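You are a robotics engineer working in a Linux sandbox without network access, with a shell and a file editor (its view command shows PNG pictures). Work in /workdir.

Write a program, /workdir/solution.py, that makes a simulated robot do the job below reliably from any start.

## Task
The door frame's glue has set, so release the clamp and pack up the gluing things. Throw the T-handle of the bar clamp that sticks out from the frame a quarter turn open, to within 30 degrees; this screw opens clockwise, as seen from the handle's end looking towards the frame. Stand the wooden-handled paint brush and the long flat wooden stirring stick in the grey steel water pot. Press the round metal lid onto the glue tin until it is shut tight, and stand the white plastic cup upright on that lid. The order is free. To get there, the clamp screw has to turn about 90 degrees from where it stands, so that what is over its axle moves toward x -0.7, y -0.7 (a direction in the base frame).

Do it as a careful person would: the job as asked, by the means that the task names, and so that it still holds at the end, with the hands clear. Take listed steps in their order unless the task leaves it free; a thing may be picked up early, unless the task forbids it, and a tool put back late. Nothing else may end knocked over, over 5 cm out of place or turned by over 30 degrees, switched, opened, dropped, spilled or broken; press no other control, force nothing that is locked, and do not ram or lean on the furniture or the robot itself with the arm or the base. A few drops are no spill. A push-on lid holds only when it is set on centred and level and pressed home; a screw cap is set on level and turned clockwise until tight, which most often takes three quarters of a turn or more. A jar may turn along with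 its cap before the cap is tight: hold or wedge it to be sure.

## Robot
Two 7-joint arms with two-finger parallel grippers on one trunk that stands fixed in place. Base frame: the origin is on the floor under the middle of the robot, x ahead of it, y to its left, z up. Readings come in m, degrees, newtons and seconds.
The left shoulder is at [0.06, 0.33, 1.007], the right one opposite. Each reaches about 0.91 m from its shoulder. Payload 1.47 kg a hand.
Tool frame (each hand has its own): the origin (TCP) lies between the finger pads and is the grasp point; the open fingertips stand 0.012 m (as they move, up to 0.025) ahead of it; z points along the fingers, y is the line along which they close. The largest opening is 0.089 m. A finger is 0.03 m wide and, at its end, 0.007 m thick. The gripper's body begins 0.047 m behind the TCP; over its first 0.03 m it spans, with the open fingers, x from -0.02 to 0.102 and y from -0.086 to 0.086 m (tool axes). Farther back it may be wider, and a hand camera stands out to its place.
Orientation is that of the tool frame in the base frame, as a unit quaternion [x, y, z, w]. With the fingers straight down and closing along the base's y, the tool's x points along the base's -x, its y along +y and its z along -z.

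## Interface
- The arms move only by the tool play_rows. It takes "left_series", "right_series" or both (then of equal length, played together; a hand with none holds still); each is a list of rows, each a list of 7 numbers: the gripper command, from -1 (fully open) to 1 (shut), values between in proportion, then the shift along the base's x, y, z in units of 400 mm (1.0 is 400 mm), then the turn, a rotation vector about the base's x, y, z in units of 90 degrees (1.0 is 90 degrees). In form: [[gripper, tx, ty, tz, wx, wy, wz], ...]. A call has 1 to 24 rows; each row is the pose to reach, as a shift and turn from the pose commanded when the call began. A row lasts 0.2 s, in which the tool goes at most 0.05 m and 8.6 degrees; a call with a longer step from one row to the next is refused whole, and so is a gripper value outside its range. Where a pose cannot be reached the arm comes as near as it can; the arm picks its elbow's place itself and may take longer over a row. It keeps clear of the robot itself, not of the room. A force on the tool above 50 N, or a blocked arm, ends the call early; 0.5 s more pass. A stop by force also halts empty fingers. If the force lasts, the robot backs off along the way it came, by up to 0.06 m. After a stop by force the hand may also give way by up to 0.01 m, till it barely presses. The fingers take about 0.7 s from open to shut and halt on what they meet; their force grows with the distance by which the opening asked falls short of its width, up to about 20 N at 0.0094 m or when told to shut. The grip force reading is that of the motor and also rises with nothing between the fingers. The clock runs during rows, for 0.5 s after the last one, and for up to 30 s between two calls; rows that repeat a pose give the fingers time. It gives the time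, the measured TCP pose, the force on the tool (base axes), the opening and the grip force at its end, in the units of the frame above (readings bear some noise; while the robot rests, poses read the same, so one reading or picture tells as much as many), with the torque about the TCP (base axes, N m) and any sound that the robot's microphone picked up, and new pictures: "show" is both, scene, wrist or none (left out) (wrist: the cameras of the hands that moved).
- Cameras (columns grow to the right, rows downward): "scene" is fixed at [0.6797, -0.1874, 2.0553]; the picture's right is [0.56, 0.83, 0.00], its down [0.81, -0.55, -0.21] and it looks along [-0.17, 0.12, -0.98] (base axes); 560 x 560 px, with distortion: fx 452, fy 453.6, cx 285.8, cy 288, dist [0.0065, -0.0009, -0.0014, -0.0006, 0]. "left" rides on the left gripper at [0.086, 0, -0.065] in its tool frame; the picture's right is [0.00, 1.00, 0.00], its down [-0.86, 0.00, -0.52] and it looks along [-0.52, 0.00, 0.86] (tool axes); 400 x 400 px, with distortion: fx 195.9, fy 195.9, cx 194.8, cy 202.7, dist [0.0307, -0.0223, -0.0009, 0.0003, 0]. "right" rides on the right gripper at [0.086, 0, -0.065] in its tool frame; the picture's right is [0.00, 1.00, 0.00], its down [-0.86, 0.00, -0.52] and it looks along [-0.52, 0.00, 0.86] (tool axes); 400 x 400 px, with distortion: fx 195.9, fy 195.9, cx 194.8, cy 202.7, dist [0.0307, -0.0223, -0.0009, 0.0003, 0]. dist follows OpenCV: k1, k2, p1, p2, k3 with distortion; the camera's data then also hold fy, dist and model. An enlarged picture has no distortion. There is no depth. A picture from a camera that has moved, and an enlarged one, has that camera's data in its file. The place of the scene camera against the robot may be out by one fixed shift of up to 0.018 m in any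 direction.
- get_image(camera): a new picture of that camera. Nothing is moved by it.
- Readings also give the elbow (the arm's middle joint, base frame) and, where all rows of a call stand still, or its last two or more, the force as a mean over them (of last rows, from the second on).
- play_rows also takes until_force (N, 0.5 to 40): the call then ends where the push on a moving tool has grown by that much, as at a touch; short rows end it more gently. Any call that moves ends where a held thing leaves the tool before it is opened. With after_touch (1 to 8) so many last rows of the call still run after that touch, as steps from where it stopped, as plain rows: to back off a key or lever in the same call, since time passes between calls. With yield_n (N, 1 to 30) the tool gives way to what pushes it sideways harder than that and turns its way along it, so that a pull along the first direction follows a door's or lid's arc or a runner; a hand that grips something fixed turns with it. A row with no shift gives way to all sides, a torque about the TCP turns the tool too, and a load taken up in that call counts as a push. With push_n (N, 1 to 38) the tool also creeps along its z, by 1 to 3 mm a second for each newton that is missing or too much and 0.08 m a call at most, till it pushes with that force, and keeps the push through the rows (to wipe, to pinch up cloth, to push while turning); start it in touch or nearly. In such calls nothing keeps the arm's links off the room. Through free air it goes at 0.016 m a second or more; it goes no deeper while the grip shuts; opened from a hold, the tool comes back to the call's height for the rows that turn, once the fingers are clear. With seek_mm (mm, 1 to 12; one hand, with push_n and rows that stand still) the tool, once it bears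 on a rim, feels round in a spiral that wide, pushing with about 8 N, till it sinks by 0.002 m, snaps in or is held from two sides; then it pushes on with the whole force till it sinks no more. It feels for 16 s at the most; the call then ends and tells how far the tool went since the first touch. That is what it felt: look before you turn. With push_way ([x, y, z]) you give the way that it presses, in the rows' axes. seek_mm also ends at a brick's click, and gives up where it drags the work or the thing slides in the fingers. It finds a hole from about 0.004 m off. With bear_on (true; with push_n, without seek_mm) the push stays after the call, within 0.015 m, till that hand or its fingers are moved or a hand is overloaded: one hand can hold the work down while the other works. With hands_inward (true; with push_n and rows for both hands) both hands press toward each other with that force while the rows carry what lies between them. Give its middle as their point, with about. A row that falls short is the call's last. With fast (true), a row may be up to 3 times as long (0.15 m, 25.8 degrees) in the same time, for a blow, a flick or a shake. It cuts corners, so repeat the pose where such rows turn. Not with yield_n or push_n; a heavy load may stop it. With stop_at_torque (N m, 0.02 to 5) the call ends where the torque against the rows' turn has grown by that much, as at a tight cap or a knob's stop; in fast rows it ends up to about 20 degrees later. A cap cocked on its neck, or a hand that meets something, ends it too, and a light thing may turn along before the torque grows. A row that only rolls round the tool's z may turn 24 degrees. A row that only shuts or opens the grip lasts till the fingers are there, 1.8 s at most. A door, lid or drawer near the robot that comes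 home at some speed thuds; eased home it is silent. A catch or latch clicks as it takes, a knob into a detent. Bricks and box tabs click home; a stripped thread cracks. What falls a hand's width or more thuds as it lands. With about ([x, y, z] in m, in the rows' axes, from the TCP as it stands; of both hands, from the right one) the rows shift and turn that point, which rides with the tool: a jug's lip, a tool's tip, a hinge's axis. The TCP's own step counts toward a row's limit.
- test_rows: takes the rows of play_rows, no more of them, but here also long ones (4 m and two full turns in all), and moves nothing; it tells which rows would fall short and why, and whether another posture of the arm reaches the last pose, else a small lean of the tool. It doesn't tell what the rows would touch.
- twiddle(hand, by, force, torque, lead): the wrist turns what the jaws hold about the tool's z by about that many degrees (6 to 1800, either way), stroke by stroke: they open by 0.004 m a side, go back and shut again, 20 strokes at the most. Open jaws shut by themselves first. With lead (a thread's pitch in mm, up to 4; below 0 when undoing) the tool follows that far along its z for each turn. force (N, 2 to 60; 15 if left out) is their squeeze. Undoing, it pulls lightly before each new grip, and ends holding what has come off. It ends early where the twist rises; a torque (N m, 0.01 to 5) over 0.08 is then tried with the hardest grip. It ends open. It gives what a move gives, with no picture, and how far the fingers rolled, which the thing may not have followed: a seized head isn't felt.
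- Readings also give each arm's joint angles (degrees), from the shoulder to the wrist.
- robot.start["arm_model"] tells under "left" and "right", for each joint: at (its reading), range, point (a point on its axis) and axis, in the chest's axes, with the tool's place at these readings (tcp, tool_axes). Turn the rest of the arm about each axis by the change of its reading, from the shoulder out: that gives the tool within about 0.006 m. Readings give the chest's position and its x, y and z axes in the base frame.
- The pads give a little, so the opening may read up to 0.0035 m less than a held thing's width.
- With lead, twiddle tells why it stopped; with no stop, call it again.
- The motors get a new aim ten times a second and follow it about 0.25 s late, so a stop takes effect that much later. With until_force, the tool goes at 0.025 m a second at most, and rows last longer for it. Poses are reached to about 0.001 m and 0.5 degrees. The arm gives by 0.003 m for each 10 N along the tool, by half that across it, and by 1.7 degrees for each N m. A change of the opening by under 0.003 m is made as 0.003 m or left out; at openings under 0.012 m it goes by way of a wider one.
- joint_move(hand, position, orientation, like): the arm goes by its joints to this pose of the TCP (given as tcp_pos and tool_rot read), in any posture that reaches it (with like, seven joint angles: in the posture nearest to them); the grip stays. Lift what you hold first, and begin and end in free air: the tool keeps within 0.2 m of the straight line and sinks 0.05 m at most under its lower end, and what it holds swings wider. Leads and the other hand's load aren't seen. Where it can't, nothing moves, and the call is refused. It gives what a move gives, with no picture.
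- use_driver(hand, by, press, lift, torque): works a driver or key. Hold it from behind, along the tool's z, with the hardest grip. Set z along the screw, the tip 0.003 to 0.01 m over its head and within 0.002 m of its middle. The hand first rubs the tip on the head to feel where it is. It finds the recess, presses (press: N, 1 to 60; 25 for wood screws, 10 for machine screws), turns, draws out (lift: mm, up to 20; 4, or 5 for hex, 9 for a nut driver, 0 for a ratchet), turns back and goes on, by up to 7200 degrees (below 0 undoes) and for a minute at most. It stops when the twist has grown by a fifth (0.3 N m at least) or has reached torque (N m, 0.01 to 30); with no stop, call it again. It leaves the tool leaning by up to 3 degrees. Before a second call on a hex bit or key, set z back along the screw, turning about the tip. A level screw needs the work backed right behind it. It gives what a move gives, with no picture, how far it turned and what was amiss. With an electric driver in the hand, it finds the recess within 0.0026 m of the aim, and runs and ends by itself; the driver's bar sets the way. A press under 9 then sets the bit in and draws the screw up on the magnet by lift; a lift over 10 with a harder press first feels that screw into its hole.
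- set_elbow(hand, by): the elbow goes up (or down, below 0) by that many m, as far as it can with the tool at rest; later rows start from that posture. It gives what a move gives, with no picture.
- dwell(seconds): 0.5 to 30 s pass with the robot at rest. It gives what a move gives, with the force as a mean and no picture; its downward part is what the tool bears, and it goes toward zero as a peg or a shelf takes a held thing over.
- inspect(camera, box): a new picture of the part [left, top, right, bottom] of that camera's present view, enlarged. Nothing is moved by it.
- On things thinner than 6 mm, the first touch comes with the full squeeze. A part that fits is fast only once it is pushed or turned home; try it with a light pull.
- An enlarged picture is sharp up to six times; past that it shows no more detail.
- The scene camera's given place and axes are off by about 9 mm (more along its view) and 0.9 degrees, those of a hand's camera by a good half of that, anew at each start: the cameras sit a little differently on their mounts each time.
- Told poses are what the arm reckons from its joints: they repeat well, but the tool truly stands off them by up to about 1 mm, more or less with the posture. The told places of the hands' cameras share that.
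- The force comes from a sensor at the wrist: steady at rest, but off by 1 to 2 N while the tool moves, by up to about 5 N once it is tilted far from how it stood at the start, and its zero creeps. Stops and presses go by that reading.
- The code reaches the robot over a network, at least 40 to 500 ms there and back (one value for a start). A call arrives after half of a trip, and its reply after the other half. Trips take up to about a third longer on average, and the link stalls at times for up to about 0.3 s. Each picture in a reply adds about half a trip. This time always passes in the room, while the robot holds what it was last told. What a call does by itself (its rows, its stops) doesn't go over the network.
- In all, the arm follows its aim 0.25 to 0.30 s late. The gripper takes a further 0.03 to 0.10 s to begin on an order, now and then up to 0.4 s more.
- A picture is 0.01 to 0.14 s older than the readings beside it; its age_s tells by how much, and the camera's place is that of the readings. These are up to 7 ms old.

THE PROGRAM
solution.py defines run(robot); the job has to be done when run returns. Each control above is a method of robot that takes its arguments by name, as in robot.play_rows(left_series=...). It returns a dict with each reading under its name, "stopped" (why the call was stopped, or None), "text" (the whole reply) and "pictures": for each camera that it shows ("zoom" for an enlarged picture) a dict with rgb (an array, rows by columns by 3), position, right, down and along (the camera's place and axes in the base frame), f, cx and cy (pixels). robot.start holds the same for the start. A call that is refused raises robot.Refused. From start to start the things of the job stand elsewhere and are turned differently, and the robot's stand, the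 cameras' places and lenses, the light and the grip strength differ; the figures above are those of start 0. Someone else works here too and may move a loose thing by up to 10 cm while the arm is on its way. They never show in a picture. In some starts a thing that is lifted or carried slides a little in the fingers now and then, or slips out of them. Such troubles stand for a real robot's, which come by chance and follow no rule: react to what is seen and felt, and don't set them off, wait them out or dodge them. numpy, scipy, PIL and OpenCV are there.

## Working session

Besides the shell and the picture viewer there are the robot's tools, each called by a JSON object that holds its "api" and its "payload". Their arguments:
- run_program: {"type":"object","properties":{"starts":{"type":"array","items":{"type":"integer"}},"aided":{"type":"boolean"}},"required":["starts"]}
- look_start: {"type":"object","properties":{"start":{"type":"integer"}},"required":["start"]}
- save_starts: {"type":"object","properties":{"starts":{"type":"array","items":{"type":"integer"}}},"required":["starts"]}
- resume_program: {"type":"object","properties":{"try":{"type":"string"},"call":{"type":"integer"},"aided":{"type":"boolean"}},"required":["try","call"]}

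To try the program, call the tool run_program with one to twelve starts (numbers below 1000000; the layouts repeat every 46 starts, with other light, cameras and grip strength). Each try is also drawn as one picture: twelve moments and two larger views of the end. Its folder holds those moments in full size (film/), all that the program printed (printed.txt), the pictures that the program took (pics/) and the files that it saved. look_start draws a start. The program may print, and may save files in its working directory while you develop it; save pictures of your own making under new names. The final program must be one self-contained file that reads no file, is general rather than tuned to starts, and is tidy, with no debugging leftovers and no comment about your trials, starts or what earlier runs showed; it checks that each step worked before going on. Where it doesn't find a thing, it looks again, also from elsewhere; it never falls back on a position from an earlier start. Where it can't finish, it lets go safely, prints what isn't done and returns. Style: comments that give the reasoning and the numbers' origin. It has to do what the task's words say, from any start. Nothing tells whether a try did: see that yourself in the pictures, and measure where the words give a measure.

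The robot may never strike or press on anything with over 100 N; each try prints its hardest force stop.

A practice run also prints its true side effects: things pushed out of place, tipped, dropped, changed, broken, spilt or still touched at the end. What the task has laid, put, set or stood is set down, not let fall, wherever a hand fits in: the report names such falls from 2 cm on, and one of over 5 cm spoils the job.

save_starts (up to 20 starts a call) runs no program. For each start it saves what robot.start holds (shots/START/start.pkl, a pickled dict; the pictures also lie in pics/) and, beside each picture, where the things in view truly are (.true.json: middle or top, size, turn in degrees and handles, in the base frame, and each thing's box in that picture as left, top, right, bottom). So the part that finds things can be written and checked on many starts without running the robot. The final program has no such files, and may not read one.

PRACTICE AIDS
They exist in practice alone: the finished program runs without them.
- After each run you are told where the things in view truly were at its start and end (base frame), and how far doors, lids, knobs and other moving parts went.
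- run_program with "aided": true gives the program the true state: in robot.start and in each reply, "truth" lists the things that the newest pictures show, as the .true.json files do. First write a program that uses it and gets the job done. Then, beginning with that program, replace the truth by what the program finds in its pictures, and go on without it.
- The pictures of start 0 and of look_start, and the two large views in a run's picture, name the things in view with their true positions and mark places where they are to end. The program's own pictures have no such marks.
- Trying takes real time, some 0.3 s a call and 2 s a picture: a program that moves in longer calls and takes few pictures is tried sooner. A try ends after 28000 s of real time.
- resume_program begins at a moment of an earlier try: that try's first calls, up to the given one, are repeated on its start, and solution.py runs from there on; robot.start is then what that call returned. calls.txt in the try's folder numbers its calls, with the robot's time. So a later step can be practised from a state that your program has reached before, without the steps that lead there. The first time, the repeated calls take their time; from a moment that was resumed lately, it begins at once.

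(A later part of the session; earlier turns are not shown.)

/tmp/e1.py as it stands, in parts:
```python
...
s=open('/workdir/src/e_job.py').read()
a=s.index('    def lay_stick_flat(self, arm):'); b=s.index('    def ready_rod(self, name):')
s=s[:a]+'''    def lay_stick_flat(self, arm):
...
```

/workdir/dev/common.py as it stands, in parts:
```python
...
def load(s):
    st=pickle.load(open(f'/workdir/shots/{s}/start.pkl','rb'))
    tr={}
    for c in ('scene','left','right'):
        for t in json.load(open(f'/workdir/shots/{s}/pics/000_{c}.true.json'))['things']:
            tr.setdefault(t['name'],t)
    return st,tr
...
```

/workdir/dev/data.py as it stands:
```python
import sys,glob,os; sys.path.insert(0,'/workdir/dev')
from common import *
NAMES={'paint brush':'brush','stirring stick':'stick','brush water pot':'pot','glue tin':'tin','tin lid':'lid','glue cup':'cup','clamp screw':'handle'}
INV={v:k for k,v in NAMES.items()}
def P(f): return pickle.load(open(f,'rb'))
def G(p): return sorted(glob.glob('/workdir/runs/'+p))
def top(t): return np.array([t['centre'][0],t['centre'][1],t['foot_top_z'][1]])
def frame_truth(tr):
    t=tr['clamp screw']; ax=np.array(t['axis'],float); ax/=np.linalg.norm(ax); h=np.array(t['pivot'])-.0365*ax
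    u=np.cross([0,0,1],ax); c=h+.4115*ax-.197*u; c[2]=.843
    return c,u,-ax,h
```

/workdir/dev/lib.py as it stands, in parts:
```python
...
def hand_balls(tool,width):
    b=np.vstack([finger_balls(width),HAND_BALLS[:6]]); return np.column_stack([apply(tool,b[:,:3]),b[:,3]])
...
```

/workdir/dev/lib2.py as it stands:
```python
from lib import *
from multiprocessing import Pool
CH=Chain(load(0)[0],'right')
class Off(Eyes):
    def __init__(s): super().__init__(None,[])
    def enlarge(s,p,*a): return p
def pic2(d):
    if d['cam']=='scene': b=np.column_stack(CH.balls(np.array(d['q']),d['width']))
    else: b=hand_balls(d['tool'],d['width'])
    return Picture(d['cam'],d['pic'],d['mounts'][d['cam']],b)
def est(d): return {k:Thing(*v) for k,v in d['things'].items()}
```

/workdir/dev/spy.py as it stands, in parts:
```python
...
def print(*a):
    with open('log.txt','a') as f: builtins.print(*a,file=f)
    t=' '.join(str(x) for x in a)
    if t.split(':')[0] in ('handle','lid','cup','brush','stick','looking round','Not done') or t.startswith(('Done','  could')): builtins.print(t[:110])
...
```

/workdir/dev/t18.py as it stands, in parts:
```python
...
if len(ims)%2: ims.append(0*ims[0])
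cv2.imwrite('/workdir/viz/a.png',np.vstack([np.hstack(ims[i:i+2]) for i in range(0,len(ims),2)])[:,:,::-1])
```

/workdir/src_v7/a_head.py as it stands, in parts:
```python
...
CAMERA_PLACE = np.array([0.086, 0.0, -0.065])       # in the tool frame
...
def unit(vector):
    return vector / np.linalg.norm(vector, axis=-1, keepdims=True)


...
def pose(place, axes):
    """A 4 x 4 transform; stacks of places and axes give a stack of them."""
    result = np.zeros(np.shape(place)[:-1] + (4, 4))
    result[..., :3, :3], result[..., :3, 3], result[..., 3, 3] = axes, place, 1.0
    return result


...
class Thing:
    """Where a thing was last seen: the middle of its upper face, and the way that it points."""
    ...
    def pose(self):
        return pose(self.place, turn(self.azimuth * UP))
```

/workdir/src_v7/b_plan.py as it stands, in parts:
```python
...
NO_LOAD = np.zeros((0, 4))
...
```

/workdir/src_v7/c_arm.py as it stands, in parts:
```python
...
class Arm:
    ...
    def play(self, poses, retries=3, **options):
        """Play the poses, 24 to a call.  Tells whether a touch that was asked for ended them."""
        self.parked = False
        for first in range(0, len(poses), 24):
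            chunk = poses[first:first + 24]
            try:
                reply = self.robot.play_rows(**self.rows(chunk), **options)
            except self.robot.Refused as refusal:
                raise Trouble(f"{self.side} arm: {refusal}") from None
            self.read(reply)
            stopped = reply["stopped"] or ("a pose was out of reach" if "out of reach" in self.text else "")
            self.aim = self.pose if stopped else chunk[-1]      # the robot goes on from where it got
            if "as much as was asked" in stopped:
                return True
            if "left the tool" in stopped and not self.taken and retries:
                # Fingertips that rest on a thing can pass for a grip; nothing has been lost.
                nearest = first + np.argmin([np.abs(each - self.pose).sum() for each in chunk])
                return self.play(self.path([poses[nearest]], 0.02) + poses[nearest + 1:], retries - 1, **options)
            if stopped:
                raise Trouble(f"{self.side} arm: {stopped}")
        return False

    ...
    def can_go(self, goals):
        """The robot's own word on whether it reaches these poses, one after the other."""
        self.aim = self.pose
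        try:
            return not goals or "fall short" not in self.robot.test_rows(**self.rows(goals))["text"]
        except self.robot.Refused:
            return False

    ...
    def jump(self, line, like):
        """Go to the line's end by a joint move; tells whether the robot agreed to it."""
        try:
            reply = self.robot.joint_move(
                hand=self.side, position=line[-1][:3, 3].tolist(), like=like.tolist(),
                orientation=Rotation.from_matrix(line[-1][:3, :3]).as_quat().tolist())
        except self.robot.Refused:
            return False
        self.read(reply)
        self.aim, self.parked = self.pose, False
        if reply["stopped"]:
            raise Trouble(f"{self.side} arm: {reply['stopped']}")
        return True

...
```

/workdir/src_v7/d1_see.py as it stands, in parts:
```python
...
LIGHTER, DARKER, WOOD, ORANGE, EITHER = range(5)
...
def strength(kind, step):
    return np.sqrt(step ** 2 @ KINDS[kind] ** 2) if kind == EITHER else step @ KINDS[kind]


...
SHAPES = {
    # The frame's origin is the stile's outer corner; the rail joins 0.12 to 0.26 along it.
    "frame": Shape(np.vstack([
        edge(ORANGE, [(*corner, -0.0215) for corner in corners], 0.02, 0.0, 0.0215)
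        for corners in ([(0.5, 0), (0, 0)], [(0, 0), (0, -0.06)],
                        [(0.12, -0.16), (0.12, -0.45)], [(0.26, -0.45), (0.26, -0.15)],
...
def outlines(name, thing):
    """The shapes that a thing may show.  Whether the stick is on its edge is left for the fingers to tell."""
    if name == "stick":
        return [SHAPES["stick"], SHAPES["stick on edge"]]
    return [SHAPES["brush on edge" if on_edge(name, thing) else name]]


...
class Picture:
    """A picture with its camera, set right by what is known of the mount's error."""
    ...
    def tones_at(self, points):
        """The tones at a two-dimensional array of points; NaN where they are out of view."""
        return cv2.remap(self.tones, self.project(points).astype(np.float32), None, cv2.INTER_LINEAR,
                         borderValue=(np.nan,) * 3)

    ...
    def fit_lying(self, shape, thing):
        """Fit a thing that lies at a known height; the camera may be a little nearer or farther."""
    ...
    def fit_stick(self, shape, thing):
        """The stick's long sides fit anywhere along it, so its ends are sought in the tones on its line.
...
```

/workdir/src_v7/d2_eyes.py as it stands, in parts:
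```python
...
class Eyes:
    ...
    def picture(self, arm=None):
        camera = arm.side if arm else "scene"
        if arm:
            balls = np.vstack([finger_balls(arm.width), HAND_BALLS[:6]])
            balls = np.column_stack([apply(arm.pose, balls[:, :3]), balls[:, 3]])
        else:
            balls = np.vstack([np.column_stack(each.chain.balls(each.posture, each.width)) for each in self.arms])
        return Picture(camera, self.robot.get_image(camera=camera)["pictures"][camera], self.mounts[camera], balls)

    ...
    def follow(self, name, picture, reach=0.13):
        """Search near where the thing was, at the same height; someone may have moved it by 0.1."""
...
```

{"api": "run_program", "payload": {"starts": [1001,1002,1003,1004,1005,1006,1007,1008,1009,1010,1011,1012], "aided": false}}

```text
start 1001: the program ran to its end; ended at 352 s after 277 calls; force stops 0; side effects: none; picture: runs/032_start1001/film.png
truly, at the start (base frame, m): clamp screw middle [0.46, 0.286, 0.824], turned to -0.0 degrees (shut -5400.0, open 1980.0); paint brush middle [0.597, -0.43, 0.808], turned 84.0 degrees; brush water pot middle [0.367, -0.31, 0.847], turned -106.0 degrees; glue tin middle [0.504, -0.213, 0.869], turned 50.0 degrees; stirring stick middle [0.721, -0.34, 0.804], turned 135.0 degrees; glue cup middle [0.821, -0.305, 0.838], turned 135.0 degrees; tin lid middle [0.629, -0.12, 0.847], turned 45.0 degrees; tape measure middle [0.318, -0.431, 0.833], turned 85.0 degrees
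truly, at the end (base frame, m): clamp screw middle [0.46, 0.286, 0.824], turned to 91.3 degrees (shut -5400.0, open 1980.0); paint brush middle [0.353, -0.291, 0.908], turned -55.0 degrees; brush water pot middle [0.365, -0.308, 0.847], turned -106.0 degrees; glue tin middle [0.504, -0.213, 0.869], turned 50.0 degrees; stirring stick middle [0.326, -0.317, 0.943], turned 172.0 degrees; glue cup middle [0.506, -0.212, 0.98], turned 135.0 degrees; tin lid middle [0.504, -0.213, 0.938], turned 46.0 degrees; cotton rag middle [0.204, -0.627, 0.801], its own corners [[0.231, -0.792, 0.801], [0.364, -0.595, 0.801], [0.182, -0.469, 0.801], [0.049, -0.666, 0.801]], 100% lying open
truly, parts that move: clamp screw turns from -5400 (shut) to 1980 (open) degrees: -0 at the start, -0 to 91.3 on the way, 91.3 at the end; clamp jaw slides from -60 (shut) to 22 (open) mm: -0 at the start, -0 to 1 on the way, 1 at the end

start 1002: the program ran to its end; ended at 378 s after 291 calls; force stops 0; side effects: none; picture: runs/032_start1002/film.png
truly, at the start (base frame, m): clamp screw middle [0.495, 0.322, 0.824], turned to -0.0 degrees (shut -5400.0, open 1980.0); paint brush middle [0.626, -0.296, 0.808], turned 25.0 degrees; brush water pot middle [0.513, -0.505, 0.847], turned -29.0 degrees; glue tin middle [0.486, -0.166, 0.869], turned -32.0 degrees; stirring stick middle [0.831, -0.366, 0.804], turned 92.0 degrees; glue cup middle [0.774, -0.154, 0.838], turned 63.0 degrees; tin lid middle [0.665, -0.085, 0.847], turned 45.0 degrees; tape measure middle [0.354, -0.396, 0.833], turned 85.0 degrees
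truly, at the end (base frame, m): clamp screw middle [0.496, 0.321, 0.824], turned to 92.8 degrees (shut -5400.0, open 1980.0); paint brush middle [0.525, -0.523, 0.908], turned 124.0 degrees; brush water pot middle [0.513, -0.505, 0.847], turned -30.0 degrees; glue tin middle [0.486, -0.166, 0.869], turned -32.0 degrees; stirring stick middle [0.553, -0.498, 0.943], turned -10.0 degrees; glue cup middle [0.486, -0.165, 0.98], turned 64.0 degrees; tin lid middle [0.486, -0.166, 0.938], turned 46.0 degrees
truly, parts that move: clamp screw turns from -5400 (shut) to 1980 (open) degrees: -0 at the start, -0 to 92.8 on the way, 92.8 at the end; clamp jaw slides from -60 (shut) to 22 (open) mm: -0 at the start, -0 to 1 on the way, 1 at the end

start 1003: the program ran to its end; ended at 421 s after 272 calls; force stops 0; side effects: none; picture: runs/032_start1003/film.png
truly, at the start (base frame, m): clamp screw middle [0.495, 0.322, 0.824], turned to -0.0 degrees (shut -5400.0, open 1980.0); paint brush middle [0.676, -0.405, 0.808], turned -124.0 degrees; brush water pot middle [0.497, -0.468, 0.847], turned 116.0 degrees; glue tin middle [0.442, -0.303, 0.869], turned -158.0 degrees; stirring stick middle [0.786, -0.438, 0.804], turned -145.0 degrees; glue cup middle [0.843, -0.226, 0.838], turned -18.0 degrees; tin lid middle [0.665, -0.085, 0.847], turned 45.0 degrees; tape measure middle [0.354, -0.396, 0.833], turned 85.0 degrees
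truly, at the end (base frame, m): clamp screw middle [0.496, 0.321, 0.824], turned to 88.6 degrees (shut -5400.0, open 1980.0); paint brush middle [0.488, -0.487, 0.908], turned 64.0 degrees; brush water pot middle [0.497, -0.468, 0.847], turned 116.0 degrees; glue tin middle [0.442, -0.303, 0.869], turned -158.0 degrees; stirring stick middle [0.494, -0.488, 0.948], turned -109.0 degrees; glue cup middle [0.441, -0.303, 0.98], turned -17.0 degrees; tin lid middle [0.442, -0.303, 0.938], turned 47.0 degrees
truly, parts that move: clamp screw turns from -5400 (shut) to 1980 (open) degrees: -0 at the start, -0 to 88.6 on the way, 88.6 at the end; clamp jaw slides from -60 (shut) to 22 (open) mm: -0 at the start, -0 to 1 on the way, 1 at the end

start 1004: the program ran to its end; ended at 520 s after 407 calls; force stops 0; side effects: none; picture: runs/032_start1004/film.png
truly, at the start (base frame, m): clamp screw middle [0.495, 0.322, 0.824], turned to -0.0 degrees (shut -5400.0, open 1980.0); paint brush middle [0.614, -0.448, 0.808], turned -145.0 degrees; brush water pot middle [0.489, -0.402, 0.847], turned -156.0 degrees; glue tin middle [0.554, -0.184, 0.869], turned 40.0 degrees; stirring stick middle [0.848, -0.498, 0.804], turned 34.0 degrees; glue cup middle [0.696, -0.234, 0.838], turned 173.0 degrees; tin lid middle [0.665, -0.085, 0.847], turned 45.0 degrees; tape measure middle [0.354, -0.396, 0.833], turned 85.0 degrees
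truly, at the end (base frame, m): clamp screw middle [0.496, 0.321, 0.824], turned to 88.3 degrees (shut -5400.0, open 1980.0); paint brush middle [0.485, -0.38, 0.908], turned -79.0 degrees; brush water pot middle [0.489, -0.401, 0.847], turned -156.0 degrees; glue tin middle [0.554, -0.184, 0.869], turned 40.0 degrees; stirring stick middle [0.525, -0.379, 0.94], turned -131.0 degrees; glue cup middle [0.553, -0.184, 0.98], turned 177.0 degrees; tin lid middle [0.554, -0.184, 0.938], turned 48.0 degrees
truly, parts that move: clamp screw turns from -5400 (shut) to 1980 (open) degrees: -0 at the start, -0 to 88.3 on the way, 88.3 at the end; clamp jaw slides from -60 (shut) to 22 (open) mm: -0 at the start, -0 to 1 on the way, 1 at the end
stick: right arm: stopped in row 4 (right hand): the held thing left the tool; the commanded pose is now the measured one
stick: right arm: stopped in row 13 (right hand): the held thing left the tool; the commanded pose is now the measured one
stick: right arm: stopped in row 6 (right hand): the held thing left the tool; the commanded pose is now the measured one
stick: right arm: stopped in row 6 (right hand): the held thing left the tool; the commanded pose is now the measured one
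stick: right arm: stopped in row 5 (right hand): the held thing left the tool; the commanded pose is now the measured one

start 1005: the program ran to its end; ended at 374 s after 284 calls; force stops 0; side effects: none; picture: runs/032_start1005/film.png
truly, at the start (base frame, m): clamp screw middle [0.46, 0.286, 0.824], turned to -0.0 degrees (shut -5400.0, open 1980.0); paint brush middle [0.539, -0.482, 0.808], turned 108.0 degrees; brush water pot middle [0.381, -0.311, 0.847], turned -82.0 degrees; glue tin middle [0.473, -0.223, 0.869], turned 130.0 degrees; stirring stick middle [0.693, -0.431, 0.804], turned 147.0 degrees; glue cup middle [0.811, -0.319, 0.838], turned -17.0 degrees; tin lid middle [0.629, -0.12, 0.847], turned 45.0 degrees; tape measure middle [0.318, -0.431, 0.833], turned 85.0 degrees; clamp jaw middle [0.643, 0.101, 0.784], slid to -0.0 (shut -0.06, open 0.022)
truly, at the end (base frame, m): clamp screw middle [0.46, 0.286, 0.824], turned to 87.5 degrees (shut -5400.0, open 1980.0); paint brush middle [0.369, -0.292, 0.908], turned -57.0 degrees; brush water pot middle [0.381, -0.31, 0.847], turned -82.0 degrees; glue tin middle [0.474, -0.222, 0.869], turned 130.0 degrees; stirring stick middle [0.363, -0.301, 0.948], turned 132.0 degrees; glue cup middle [0.475, -0.222, 0.98], turned -17.0 degrees; tin lid middle [0.474, -0.222, 0.938], turned 46.0 degrees; cotton rag middle [0.204, -0.627, 0.801], its own corners [[0.231, -0.792, 0.801], [0.364, -0.595, 0.801], [0.182, -0.469, 0.801], [0.049, -0.666, 0.801]], 100% lying open
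truly, parts that move: clamp screw turns from -5400 (shut) to 1980 (open) degrees: -0 at the start, -0 to 87.5 on the way, 87.5 at the end; clamp jaw slides from -60 (shut) to 22 (open) mm: -0 at the start, -0 to 1 on the way, 1 at the end

start 1006: the program ran to its end; ended at 380 s after 292 calls; force stops 0; side effects: none; picture: runs/032_start1006/film.png
truly, at the start (base frame, m): clamp screw middle [0.495, 0.322, 0.824], turned to -0.0 degrees (shut -5400.0, open 1980.0); paint brush middle [0.655, -0.456, 0.808], turned 169.0 degrees; brush water pot middle [0.411, -0.275, 0.847], turned -134.0 degrees; glue tin middle [0.523, -0.198, 0.869], turned 51.0 degrees; stirring stick middle [0.751, -0.321, 0.804], turned -47.0 degrees; glue cup middle [0.784, -0.183, 0.838], turned -24.0 degrees; tin lid middle [0.665, -0.085, 0.847], turned 45.0 degrees; tape measure middle [0.354, -0.396, 0.833], turned 85.0 degrees; red pencil middle [0.463, -0.58, 0.803], turned 115.0 degrees
truly, at the end (base frame, m): clamp screw middle [0.496, 0.321, 0.824], turned to 89.2 degrees (shut -5400.0, open 1980.0); paint brush middle [0.413, -0.296, 0.908], turned 97.0 degrees; brush water pot middle [0.411, -0.275, 0.847], turned -134.0 degrees; glue tin middle [0.523, -0.198, 0.869], turned 51.0 degrees; stirring stick middle [0.416, -0.296, 0.948], turned 102.0 degrees; glue cup middle [0.523, -0.197, 0.98], turned -24.0 degrees; tin lid middle [0.523, -0.198, 0.938], turned 46.0 degrees
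truly, parts that move: clamp screw turns from -5400 (shut) to 1980 (open) degrees: -0 at the start, -0 to 89.2 on the way, 89.2 at the end; clamp jaw slides from -60 (shut) to 22 (open) mm: -0 at the start, -0 to 1 on the way, 1 at the end
brush: right arm: stopped in row 4 (right hand): the held thing left the tool; the commanded pose is now the measured one

start 1007: the program ran to its end; ended at 322 s after 261 calls; force stops 0; side effects: none; picture: runs/032_start1007/film.png
truly, at the start (base frame, m): clamp screw middle [0.495, 0.322, 0.824], turned to -0.0 degrees (shut -5400.0, open 1980.0); paint brush middle [0.682, -0.464, 0.808], turned 69.0 degrees; brush water pot middle [0.467, -0.324, 0.847], turned -90.0 degrees; glue tin middle [0.572, -0.18, 0.869], turned -51.0 degrees; stirring stick middle [0.81, -0.343, 0.804], turned 135.0 degrees; glue cup middle [0.806, -0.195, 0.838], turned -48.0 degrees; tin lid middle [0.665, -0.085, 0.847], turned 45.0 degrees; tape measure middle [0.354, -0.396, 0.833], turned 85.0 degrees
truly, at the end (base frame, m): clamp screw middle [0.496, 0.321, 0.824], turned to 91.6 degrees (shut -5400.0, open 1980.0); paint brush middle [0.466, -0.302, 0.908], turned -89.0 degrees; brush water pot middle [0.467, -0.323, 0.847], turned -89.0 degrees; glue tin middle [0.572, -0.181, 0.869], turned -51.0 degrees; stirring stick middle [0.43, -0.308, 0.943], turned 138.0 degrees; glue cup middle [0.573, -0.18, 0.98], turned -49.0 degrees; tin lid middle [0.572, -0.181, 0.938], turned 45.0 degrees
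truly, parts that move: clamp screw turns from -5400 (shut) to 1980 (open) degrees: -0 at the start, -0 to 91.6 on the way, 91.6 at the end; clamp jaw slides from -60 (shut) to 22 (open) mm: -0 at the start, -0 to 1 on the way, 1 at the end

start 1008: the program ran to its end; ended at 481 s after 285 calls; force stops 0; side effects: none; picture: runs/032_start1008/film.png
truly, at the start (base frame, m): clamp screw middle [0.53, 0.286, 0.824], turned to -0.0 degrees (shut -5400.0, open 1980.0); paint brush middle [0.675, -0.404, 0.808], turned 129.0 degrees; brush water pot middle [0.597, -0.511, 0.847], turned 56.0 degrees; glue tin middle [0.517, -0.286, 0.869], turned -56.0 degrees; stirring stick middle [0.73, -0.318, 0.804], turned 135.0 degrees; glue cup middle [0.877, -0.274, 0.838], turned 71.0 degrees; tin lid middle [0.7, -0.12, 0.847], turned 45.0 degrees; tape measure middle [0.389, -0.431, 0.833], turned 85.0 degrees
truly, at the end (base frame, m): clamp screw middle [0.531, 0.286, 0.824], turned to 89.2 degrees (shut -5400.0, open 1980.0); paint brush middle [0.606, -0.497, 0.914], turned -121.0 degrees; brush water pot middle [0.597, -0.511, 0.847], turned 56.0 degrees; glue tin middle [0.517, -0.286, 0.869], turned -56.0 degrees; stirring stick middle [0.561, -0.487, 0.94], turned 145.0 degrees; glue cup middle [0.518, -0.287, 0.98], turned 71.0 degrees; tin lid middle [0.517, -0.286, 0.938], turned 44.0 degrees
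truly, parts that move: clamp screw turns from -5400 (shut) to 1980 (open) degrees: -0 at the start, -0 to 89.2 on the way, 89.2 at the end; clamp jaw slides from -60 (shut) to 22 (open) mm: -0 at the start, -0 to 1 on the way, 1 at the end
handle: the clamp's handle cannot be made out

start 1009: the program ran to its end; ended at 423 s after 287 calls; force stops 0; side effects: none; picture: runs/032_start1009/film.png
truly, at the start (base frame, m): clamp screw middle [0.495, 0.322, 0.824], turned to -0.0 degrees (shut -5400.0, open 1980.0); paint brush middle [0.572, -0.465, 0.808], turned -51.0 degrees; brush water pot middle [0.486, -0.288, 0.847], turned -34.0 degrees; glue tin middle [0.566, -0.173, 0.869], turned -40.0 degrees; stirring stick middle [0.773, -0.367, 0.804], turned 161.0 degrees; glue cup middle [0.824, -0.226, 0.838], turned 32.0 degrees; tin lid middle [0.665, -0.085, 0.847], turned 45.0 degrees; tape measure middle [0.354, -0.396, 0.833], turned 85.0 degrees
truly, at the end (base frame, m): clamp screw middle [0.496, 0.321, 0.824], turned to 89.1 degrees (shut -5400.0, open 1980.0); paint brush middle [0.494, -0.267, 0.908], turned -113.0 degrees; brush water pot middle [0.486, -0.287, 0.847], turned -35.0 degrees; glue tin middle [0.566, -0.173, 0.869], turned -40.0 degrees; stirring stick middle [0.458, -0.258, 0.943], turned 115.0 degrees; glue cup middle [0.566, -0.173, 0.98], turned 32.0 degrees; tin lid middle [0.566, -0.173, 0.938], turned 47.0 degrees
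truly, parts that move: clamp screw turns from -5400 (shut) to 1980 (open) degrees: -0 at the start, -0 to 89.1 on the way, 89.1 at the end; clamp jaw slides from -60 (shut) to 22 (open) mm: -0 at the start, -0 to 1 on the way, 1 at the end

start 1010: the program ran to its end; ended at 451 s after 312 calls; force stops 0; side effects: none; picture: runs/032_start1010/film.png
truly, at the start (base frame, m): clamp screw middle [0.495, 0.322, 0.824], turned to -0.0 degrees (shut -5400.0, open 1980.0); paint brush middle [0.614, -0.383, 0.808], turned -158.0 degrees; brush water pot middle [0.431, -0.318, 0.847], turned 45.0 degrees; glue tin middle [0.476, -0.204, 0.869], turned 132.0 degrees; stirring stick middle [0.789, -0.48, 0.804], turned 43.0 degrees; glue cup middle [0.798, -0.184, 0.838], turned 33.0 degrees; tin lid middle [0.665, -0.085, 0.847], turned 45.0 degrees; tape measure middle [0.354, -0.396, 0.833], turned 85.0 degrees
truly, at the end (base frame, m): clamp screw middle [0.496, 0.321, 0.824], turned to 90.2 degrees (shut -5400.0, open 1980.0); paint brush middle [0.419, -0.3, 0.908], turned -56.0 degrees; brush water pot middle [0.431, -0.318, 0.847], turned 45.0 degrees; glue tin middle [0.476, -0.204, 0.869], turned 132.0 degrees; stirring stick middle [0.457, -0.285, 0.94], turned -110.0 degrees; glue cup middle [0.477, -0.202, 0.98], turned 31.0 degrees; tin lid middle [0.476, -0.204, 0.938], turned 45.0 degrees
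truly, parts that move: clamp screw turns from -5400 (shut) to 1980 (open) degrees: -0 at the start, -0 to 90.2 on the way, 90.2 at the end; clamp jaw slides from -60 (shut) to 22 (open) mm: -0 at the start, -0 to 1 on the way, 1 at the end
brush: right arm: stopped in row 10 (right hand): the held thing left the tool; the commanded pose is now the measured one
brush: right arm: stopped in row 5 (right hand): the held thing left the tool; the commanded pose is now the measured one

start 1011: the program ran to its end; ended at 537 s after 354 calls; force stops 0; side effects: none; picture: runs/032_start1011/film.png
truly, at the start (base frame, m): clamp screw middle [0.495, 0.322, 0.824], turned to -0.0 degrees (shut -5400.0, open 1980.0); paint brush middle [0.716, -0.281, 0.808], turned -145.0 degrees; brush water pot middle [0.522, -0.426, 0.847], turned 56.0 degrees; glue tin middle [0.447, -0.214, 0.869], turned -52.0 degrees; stirring stick middle [0.732, -0.517, 0.804], turned 39.0 degrees; glue cup middle [0.867, -0.297, 0.838], turned -44.0 degrees; tin lid middle [0.665, -0.085, 0.847], turned 45.0 degrees; tape measure middle [0.354, -0.396, 0.833], turned 85.0 degrees
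truly, at the end (base frame, m): clamp screw middle [0.496, 0.321, 0.824], turned to 88.6 degrees (shut -5400.0, open 1980.0); paint brush middle [0.526, -0.405, 0.908], turned -98.0 degrees; brush water pot middle [0.523, -0.426, 0.847], turned 56.0 degrees; glue tin middle [0.447, -0.214, 0.869], turned -52.0 degrees; stirring stick middle [0.529, -0.406, 0.948], turned -101.0 degrees; glue cup middle [0.449, -0.214, 0.98], turned -44.0 degrees; tin lid middle [0.447, -0.214, 0.938], turned 44.0 degrees; tape measure middle [0.354, -0.396, 0.833], turned 85.0 degrees
truly, parts that move: clamp screw turns from -5400 (shut) to 1980 (open) degrees: -0 at the start, -0 to 88.6 on the way, 88.6 at the end; clamp jaw slides from -60 (shut) to 22 (open) mm: -0 at the start, -0 to 1 on the way, 1 at the end
stick: the stick does not stay in one place
stick: the stick does not stay in one place

start 1012: the program ran to its end; ended at 358 s after 291 calls; force stops 0; side effects: none; picture: runs/032_start1012/film.png
truly, at the start (base frame, m): clamp screw middle [0.495, 0.322, 0.824], turned to -0.0 degrees (shut -5400.0, open 1980.0); paint brush middle [0.546, -0.461, 0.808], turned -53.0 degrees; brush water pot middle [0.38, -0.27, 0.847], turned -37.0 degrees; glue tin middle [0.551, -0.158, 0.869], turned 52.0 degrees; stirring stick middle [0.785, -0.437, 0.804], turned 176.0 degrees; glue cup middle [0.773, -0.154, 0.838], turned 52.0 degrees; tin lid middle [0.665, -0.085, 0.847], turned 45.0 degrees; tape measure middle [0.354, -0.396, 0.833], turned 85.0 degrees; clamp jaw middle [0.678, 0.137, 0.784], slid to -0.0 (shut -0.06, open 0.022)
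truly, at the end (base frame, m): clamp screw middle [0.496, 0.321, 0.824], turned to 89.0 degrees (shut -5400.0, open 1980.0); paint brush middle [0.384, -0.29, 0.909], turned 101.0 degrees; brush water pot middle [0.38, -0.27, 0.847], turned -37.0 degrees; glue tin middle [0.55, -0.158, 0.869], turned 52.0 degrees; stirring stick middle [0.418, -0.279, 0.944], turned -36.0 degrees; glue cup middle [0.551, -0.159, 0.98], turned 52.0 degrees; tin lid middle [0.55, -0.158, 0.938], turned 43.0 degrees
truly, parts that move: clamp screw turns from -5400 (shut) to 1980 (open) degrees: -0 at the start, -0 to 89 on the way, 89 at the end; clamp jaw slides from -60 (shut) to 22 (open) mm: -0 at the start, -0 to 1 on the way, 1 at the end
```

```bash
cd /workdir; cp solution.py solution_v7.py; ls runs/032_start1011 runs/032_start1011/film; ls runs/032_start1011/pics | wc -l; ls runs/032_start1011/pics | tail -60 | grep png | tr '\n' ' '; cat runs/032_start1011/pics/$(ls runs/032_start1011/pics | grep json | tail -1)
```

```text
runs/032_start1011:
calls.txt
film
film.png
pics
printed.txt
solution.py

runs/032_start1011/film:
00_0s.png
01_33s.png
02_64s.png
03_99s.png
04_131s.png
05_172s.png
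06_254s.png
07_325s.png
08_400s.png
09_447s.png
10_498s.png
11_537s.png
292
301_right.png 302_zoom.png 303_zoom.png 304_zoom.png 305_zoom.png 311_right.png 314_right.png 318_right.png 322_right.png 324_right.png 328_right.png 335_scene.png 339_right.png 340_zoom.png 341_zoom.png 342_zoom.png 348_right.png 350_right.png 359_right.png 369_scene.png 370_zoom.png 371_right.png 375_right.png 376_scene.png 377_zoom.png 383_scene.png 389_right.png 390_zoom.png 391_zoom.png 392_zoom.png {"position": [0.8775, 0.0123, 2.0161], "right": [-0.1089, 0.9941, 0.0], "down": [0.9356, 0.1025, -0.338], "along": [-0.336, -0.0368, -0.9411], "f": 2631.6, "cx": 1099.9, "cy": 249.8, "age_s": 0.12}
```

```bash
cd /workdir; cat > dev/ends.py <<'EOF'
# montage of the last zoomed scene pictures (cup on tin, pot) of unaided tries: ends.py PREFIX
import sys,glob,json,cv2,numpy as np
tiles=[]
for d in sorted(glob.glob('/workdir/runs/%s_*'%sys.argv[1])):
    im=cv2.imread(sorted(glob.glob(d+'/film/*.png'))[-1])
    im=cv2.resize(im,(400,400),interpolation=cv2.INTER_AREA); cv2.putText(im,d.split('start')[1],(5,20),0,0.7,(0,0,255),2); tiles.append(im)
while len(tiles)%4: tiles.append(0*tiles[0])
cv2.imwrite('/workdir/viz/a.png',np.vstack([np.hstack(tiles[i:i+4]) for i in range(0,len(tiles),4)]))
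EOF
python3 dev/ends.py 032; grep -n "" runs/032_start1011/calls.txt | sed -n 215,325p | awk '{printf "%s:%s ", $2, $4}' | sed 's/play_rows/p/g; s/get_image/IMG/g; s/joint_move/j/g; s/test_rows/t/g; s/inspect/z/g'; echo; ls runs/032_start1011/pics | grep png | tail -75 | tr '\n' ' '
```

```text
325.7:z 326.4:IMG 328.5:p 334.2:p 337.1:p 337.5:IMG 338.1:IMG 338.7:z 340.9:p 342.4:p 344.9:p 346.8:j 348.7:j 349.1:IMG 351.5:p 353.8:j 356.1:j 356.5:IMG 357.6:z 358.2:z 359.5:z 362.6:p 365.1:j 367.4:j 369.8:j 370.2:t 370.5:IMG 372.6:p 372.9:IMG 375.0:p 377.0:j 377.4:t 377.7:IMG 379.4:p 380.6:j 381.0:t 381.4:IMG 383.4:p 383.8:IMG 386.4:p 388.4:j 388.8:t 389.2:IMG 391.7:p 393.4:p 395.3:p 397.2:j 399.1:j 399.5:IMG 401.9:p 404.4:j 406.7:j 407.1:IMG 407.8:z 408.8:z 409.4:z 410.6:z 413.6:p 415.9:j 417.7:j 419.2:j 419.7:t 420.1:IMG 421.9:p 422.3:IMG 424.4:p 425.6:j 426.0:t 426.4:IMG 428.2:p 429.4:j 429.8:t 430.2:IMG 432.1:p 432.4:IMG 434.4:p 435.6:j 436.0:t 436.4:IMG 438.1:p 439.8:p 441.7:p 444.4:j 446.2:j 446.6:IMG 449.8:p 452.1:j 454.4:j 454.8:IMG 456.0:z 456.6:z 457.8:z 460.9:p 463.0:j 464.5:j 466.2:j 466.5:t 466.9:IMG 468.8:p 469.2:IMG 471.0:p 472.5:p 474.5:p 475.8:p 477.5:p 479.6:p 481.5:p 481.9:IMG 482.6:t 486.1:p 486.5:t 
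150_right.png 157_right.png 160_right.png 162_right.png 178_scene.png 179_zoom.png 180_zoom.png 181_zoom.png 182_zoom.png 183_zoom.png 184_zoom.png 185_zoom.png 191_right.png 193_right.png 199_scene.png 200_zoom.png 206_right.png 212_scene.png 215_right.png 216_zoom.png 217_zoom.png 218_zoom.png 219_zoom.png 220_zoom.png 226_right.png 228_right.png 237_right.png 246_scene.png 247_zoom.png 248_right.png 252_right.png 253_scene.png 254_zoom.png 260_scene.png 264_right.png 265_zoom.png 266_zoom.png 267_zoom.png 274_right.png 276_right.png 280_right.png 284_right.png 286_right.png 290_right.png 297_scene.png 301_right.png 302_zoom.png 303_zoom.png 304_zoom.png 305_zoom.png 311_right.png 314_right.png 318_right.png 322_right.png 324_right.png 328_right.png 335_scene.png 339_right.png 340_zoom.png 341_zoom.png 342_zoom.png 348_right.png 350_right.png 359_right.png 369_scene.png 370_zoom.png 371_right.png 375_right.png 376_scene.png 377_zoom.png 383_scene.png 389_right.png 390_zoom.png 391_zoom.png 392_zoom.png 
```

View /workdir/viz/a.png

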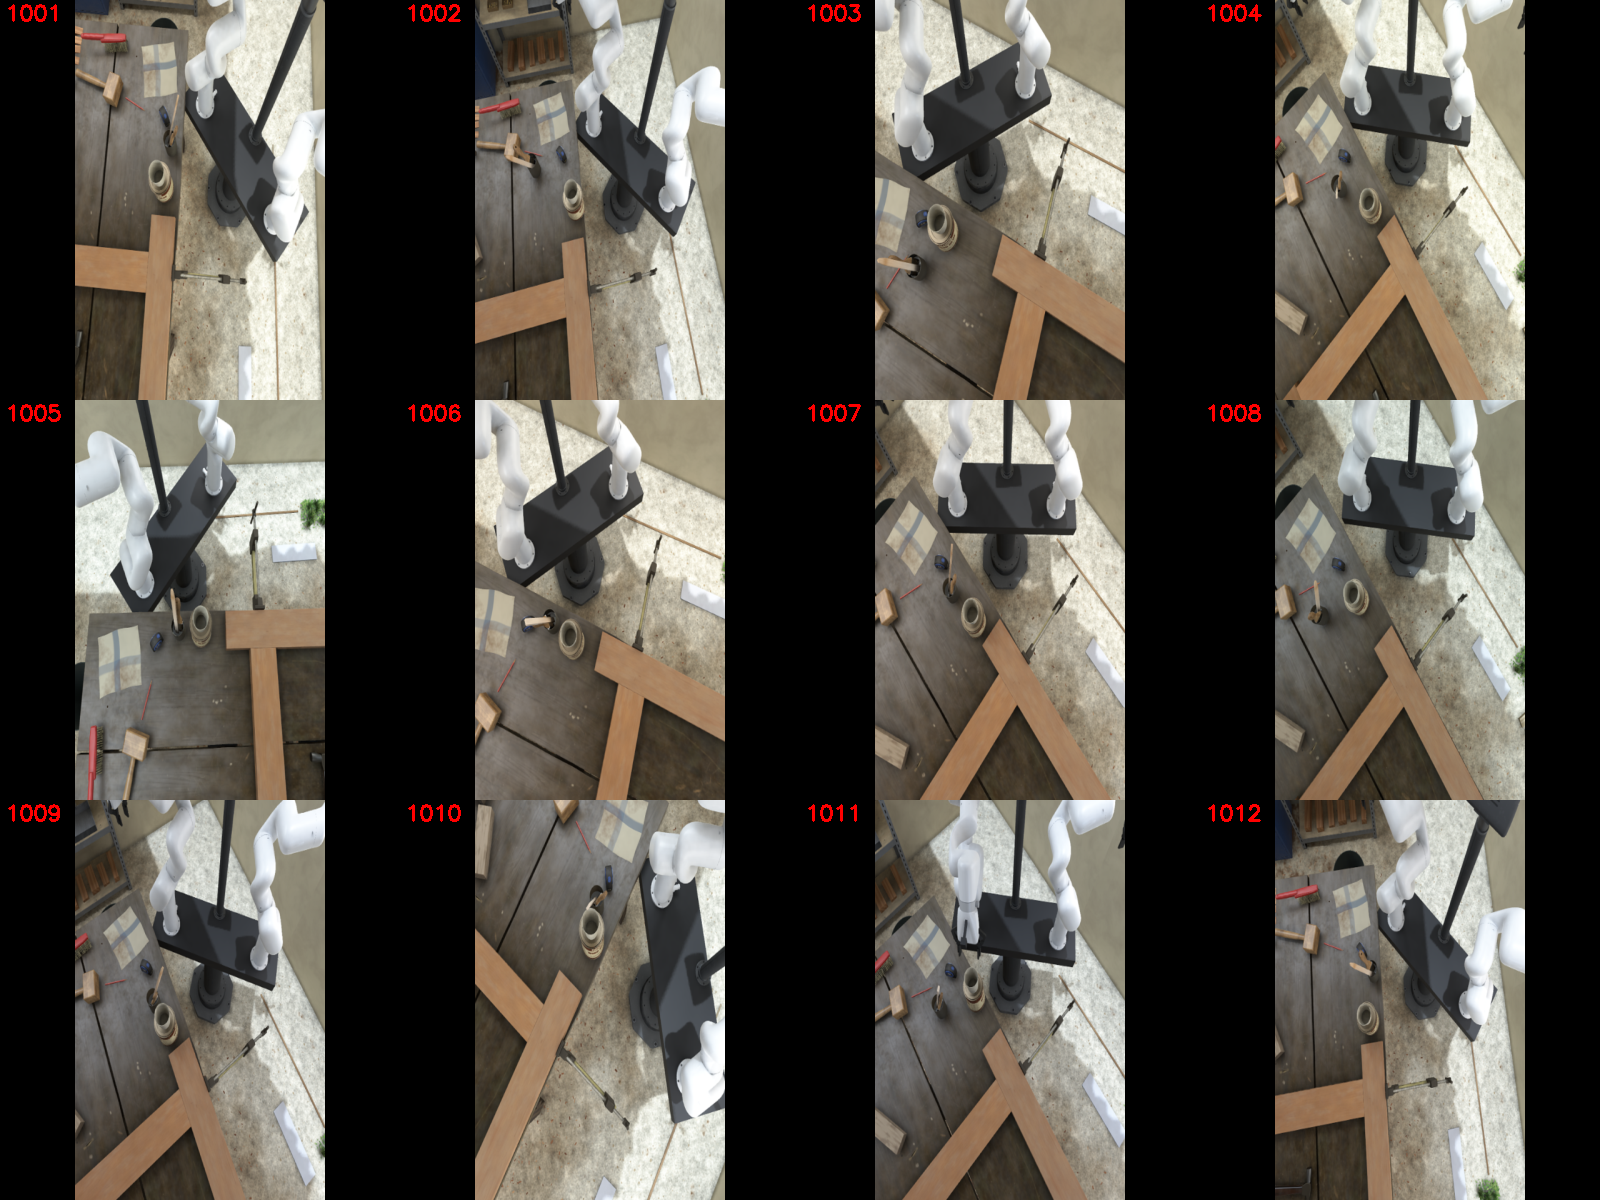

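```bash
cd /workdir; cat > /tmp/m.py <<'EOF'
import sys,cv2,numpy as np
d=sys.argv[1]; tiles=[]
for n in sys.argv[2:]:
    im=cv2.resize(cv2.imread('/workdir/runs/%s/pics/%s.png'%(d,n)),(400,400)); cv2.putText(im,n,(5,20),0,0.6,(0,0,255),2); tiles.append(im)
while len(tiles)%4: tiles.append(0*tiles[0])
cv2.imwrite('/workdir/viz/a.png',np.vstack([np.hstack(tiles[i:i+4]) for i in range(0,len(tiles),4)]))
EOF
python3 /tmp/m.py 032_start1011 267_zoom 274_right 276_right 280_right 284_right 286_right 348_right 350_right; cat runs/032_start1011/pics/276_right.json; echo; cat runs/032_start1011/pics/274_right.json; sed -n 1,40p dev/lib.py
```

```text
{"position": [0.7083, -0.5338, 0.9674], "right": [0.6267, -0.7793, 0.0053], "down": [-0.7792, -0.6264, 0.021], "along": [-0.0131, -0.0173, -0.9998], "f": 195.9, "cx": 194.8, "cy": 202.7, "fy": 195.9, "dist": [0.0307, -0.0223, -0.0009, 0.0003, 0], "model": "radial", "age_s": 0.125}
{"position": [0.679, -0.5272, 1.0375], "right": [0.6315, -0.7754, -0.0005], "down": [-0.7752, -0.6314, 0.0202], "along": [-0.016, -0.0124, -0.9998], "f": 195.9, "cx": 194.8, "cy": 202.7, "fy": 195.9, "dist": [0.0307, -0.0223, -0.0009, 0.0003, 0], "model": "radial", "age_s": 0.123}import sys,time; sys.path.insert(0,'/workdir/dev')
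from data import *
exec(''.join(open(f'/workdir/src/{n}.py').read() for n in ('a_head','b_plan','c_arm','d1_see','d2_eyes')))
np.set_printoptions(suppress=True,precision=3,linewidth=170)
def true_things(tr):
    out={}
    for k,t in tr.items():
        n=NAMES.get(k)
        if n=='handle':
            c,u,v,h=frame_truth(tr); out['handle']=Thing(at_height(h,AXLE),bearing(-v)); out['frame']=Thing(c,bearing(u))
        elif n: out[n]=Thing(top(t),t['yaw'] if n in('brush','stick') else 0.0)
    return out
def hand_balls(tool,width):
    b=np.vstack([finger_balls(width),HAND_BALLS[:6]]); return np.column_stack([apply(tool,b[:,:3]),b[:,3]])
def pic_of(d):
    b=hand_balls(d['tool'],d['width']) if d.get('tool') is not None and d['cam']!='scene' else NO_LOAD
    return Picture(d['cam'],d['pic'],np.zeros(6),b)
```

View /workdir/viz/a.png

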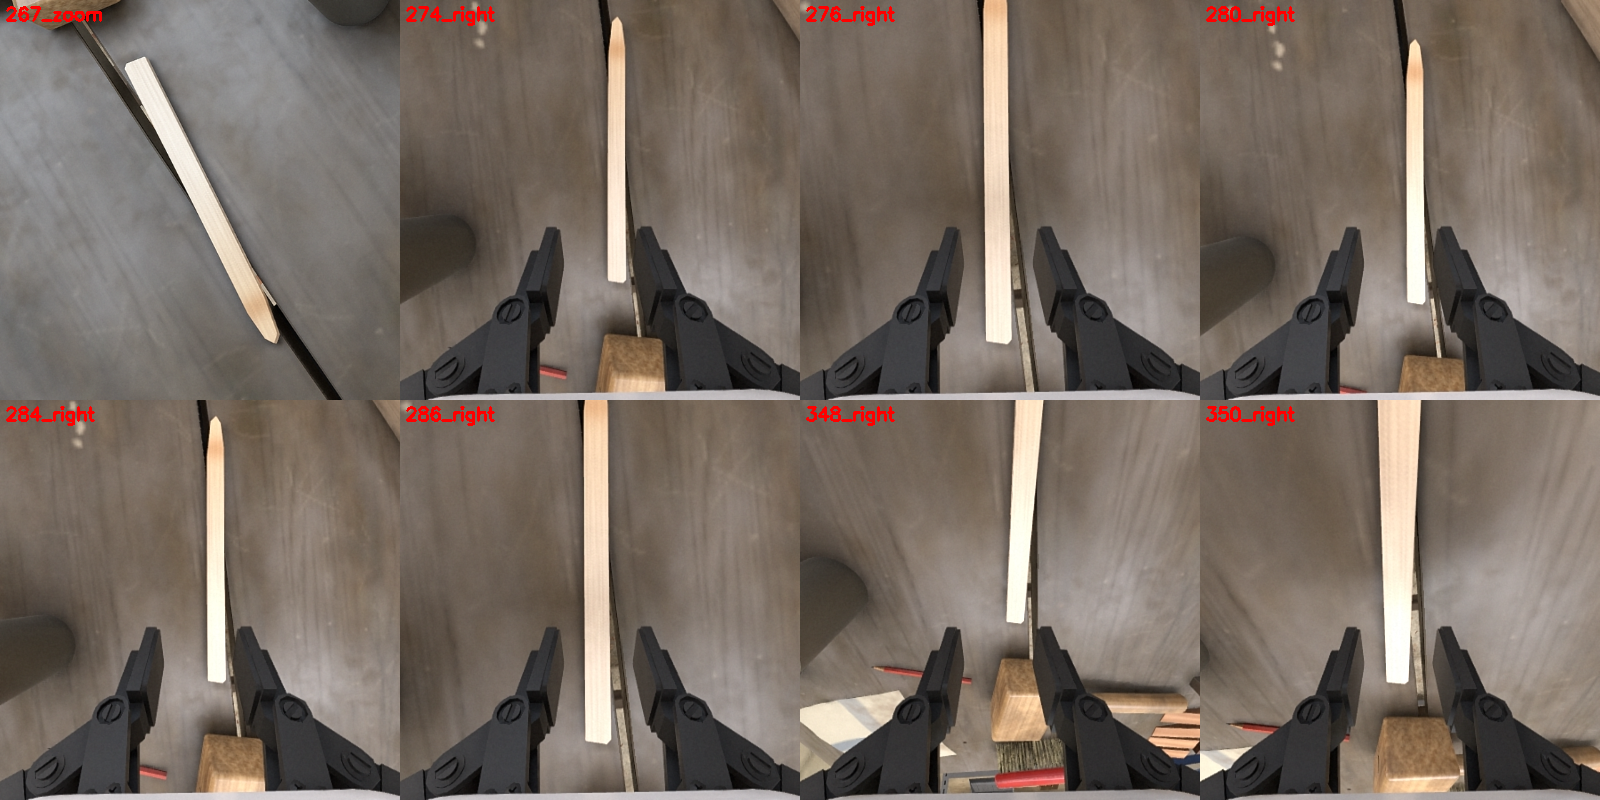

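```bash
cd /workdir/dev; cat > t20.py <<'EOF'
from lib2 import *
import json
def loadp(d,n,width=0.042):
    j=json.load(open('/workdir/runs/%s/pics/%s.json'%(d,n))); j['rgb']=cv2.imread('/workdir/runs/%s/pics/%s.png'%(d,n))[...,::-1]
    for k in ('position','right','down','along'): j[k]=np.array(j[k])
    cam=pose(j['position'],np.column_stack([j['right'],j['down'],j['along']]))
    m=pose(CAMERA_PLACE,np.column_stack([[0,1,0],unit(np.array([-0.856,0,-0.518])),unit(np.array([-0.518,0,0.856]))]))
    return Picture('right',j,np.zeros(6),hand_balls(cam@np.linalg.inv(m),width) if 'right' in n else NO_LOAD)
if __name__=='__main__':
    true=Thing(np.array([0.732,-0.517,0.808]),39.0)
    for n in ('274_right','276_right','286_right','350_right'):
        p=loadp('032_start1011',n); e=Off(); e.things['stick']=true
        s=e.follow('stick',p); th=e.things['stick']; print(n,round(s,2),((th.place-true.place)@true.along*1000).round(1))
        for sh in outlines('stick',true):
            a,sc=p.fit_lying(sh,true); b,sb=p.fit_stick(sh,true); print('   lying',round(sc,2),((a.place-true.place)@true.along*1000).round(1),'stick',round(sb,2),((b.place-true.place)@true.along*1000).round(1))
        thing=p.fit_lying(SHAPES['stick'],true)[0]; runs=np.arange(-0.3,0.3,0.002); line=thing.place+np.outer(runs,thing.along)
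        l,m,r=p.tones_at(np.array([line+a*thing.across for a in (0.02,0,-0.02)]))
        for nm,w in (('L',strength(WOOD,m-l)),('R',strength(WOOD,m-r))): print('  ',nm,''.join('?' if np.isnan(x) else str(int(np.clip(x,0,0.99)*10)) for x in w[::3]))
EOF
python3 t20.py
```

```text
274_right 0.96 8.1
   lying 0.97 8.2 stick 0.96 8.2
   lying 0.17 0.0 stick 0.18 8.0
   L ??13123269999990000000000999999999999999999999999999999999999999999999999999999?????????????????????
   R ??00000000000090010????????????????99999999999999999999999999999999999999999000?????????????????????
276_right 0.87 33.0
   lying 0.97 7.4 stick 0.88 33.2
   lying 0.49 -0.0 stick 0.47 -4.0
   L ?????????????????100000109999999999999999999999999999999999999999999999?????????????????????????????
   R ?????????????????10000000235259????999999999999999999999999999999999999?????????????????????????????
286_right 0.88 32.1
   lying 0.96 7.4 stick 0.88 31.9
   lying 0.46 0.0 stick 0.46 -2.0
   L ?????????????????10000000999999999999999999999999999999999999999999999??????????????????????????????
   R ?????????????????12100000344379????99999999999999999999999999999999999??????????????????????????????
350_right 0.0 0.0
   lying 0.78 7.0 stick 0.59 42.6
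   lying 0.44 -0.0 stick 0.35 72.0
   L 0000000003799998000000010555556544455556899999999999999999??????????????????????????????????????????
   R 00000100000000001122330000?0000599999999999999999999999999??????????????????????????????????????????
```

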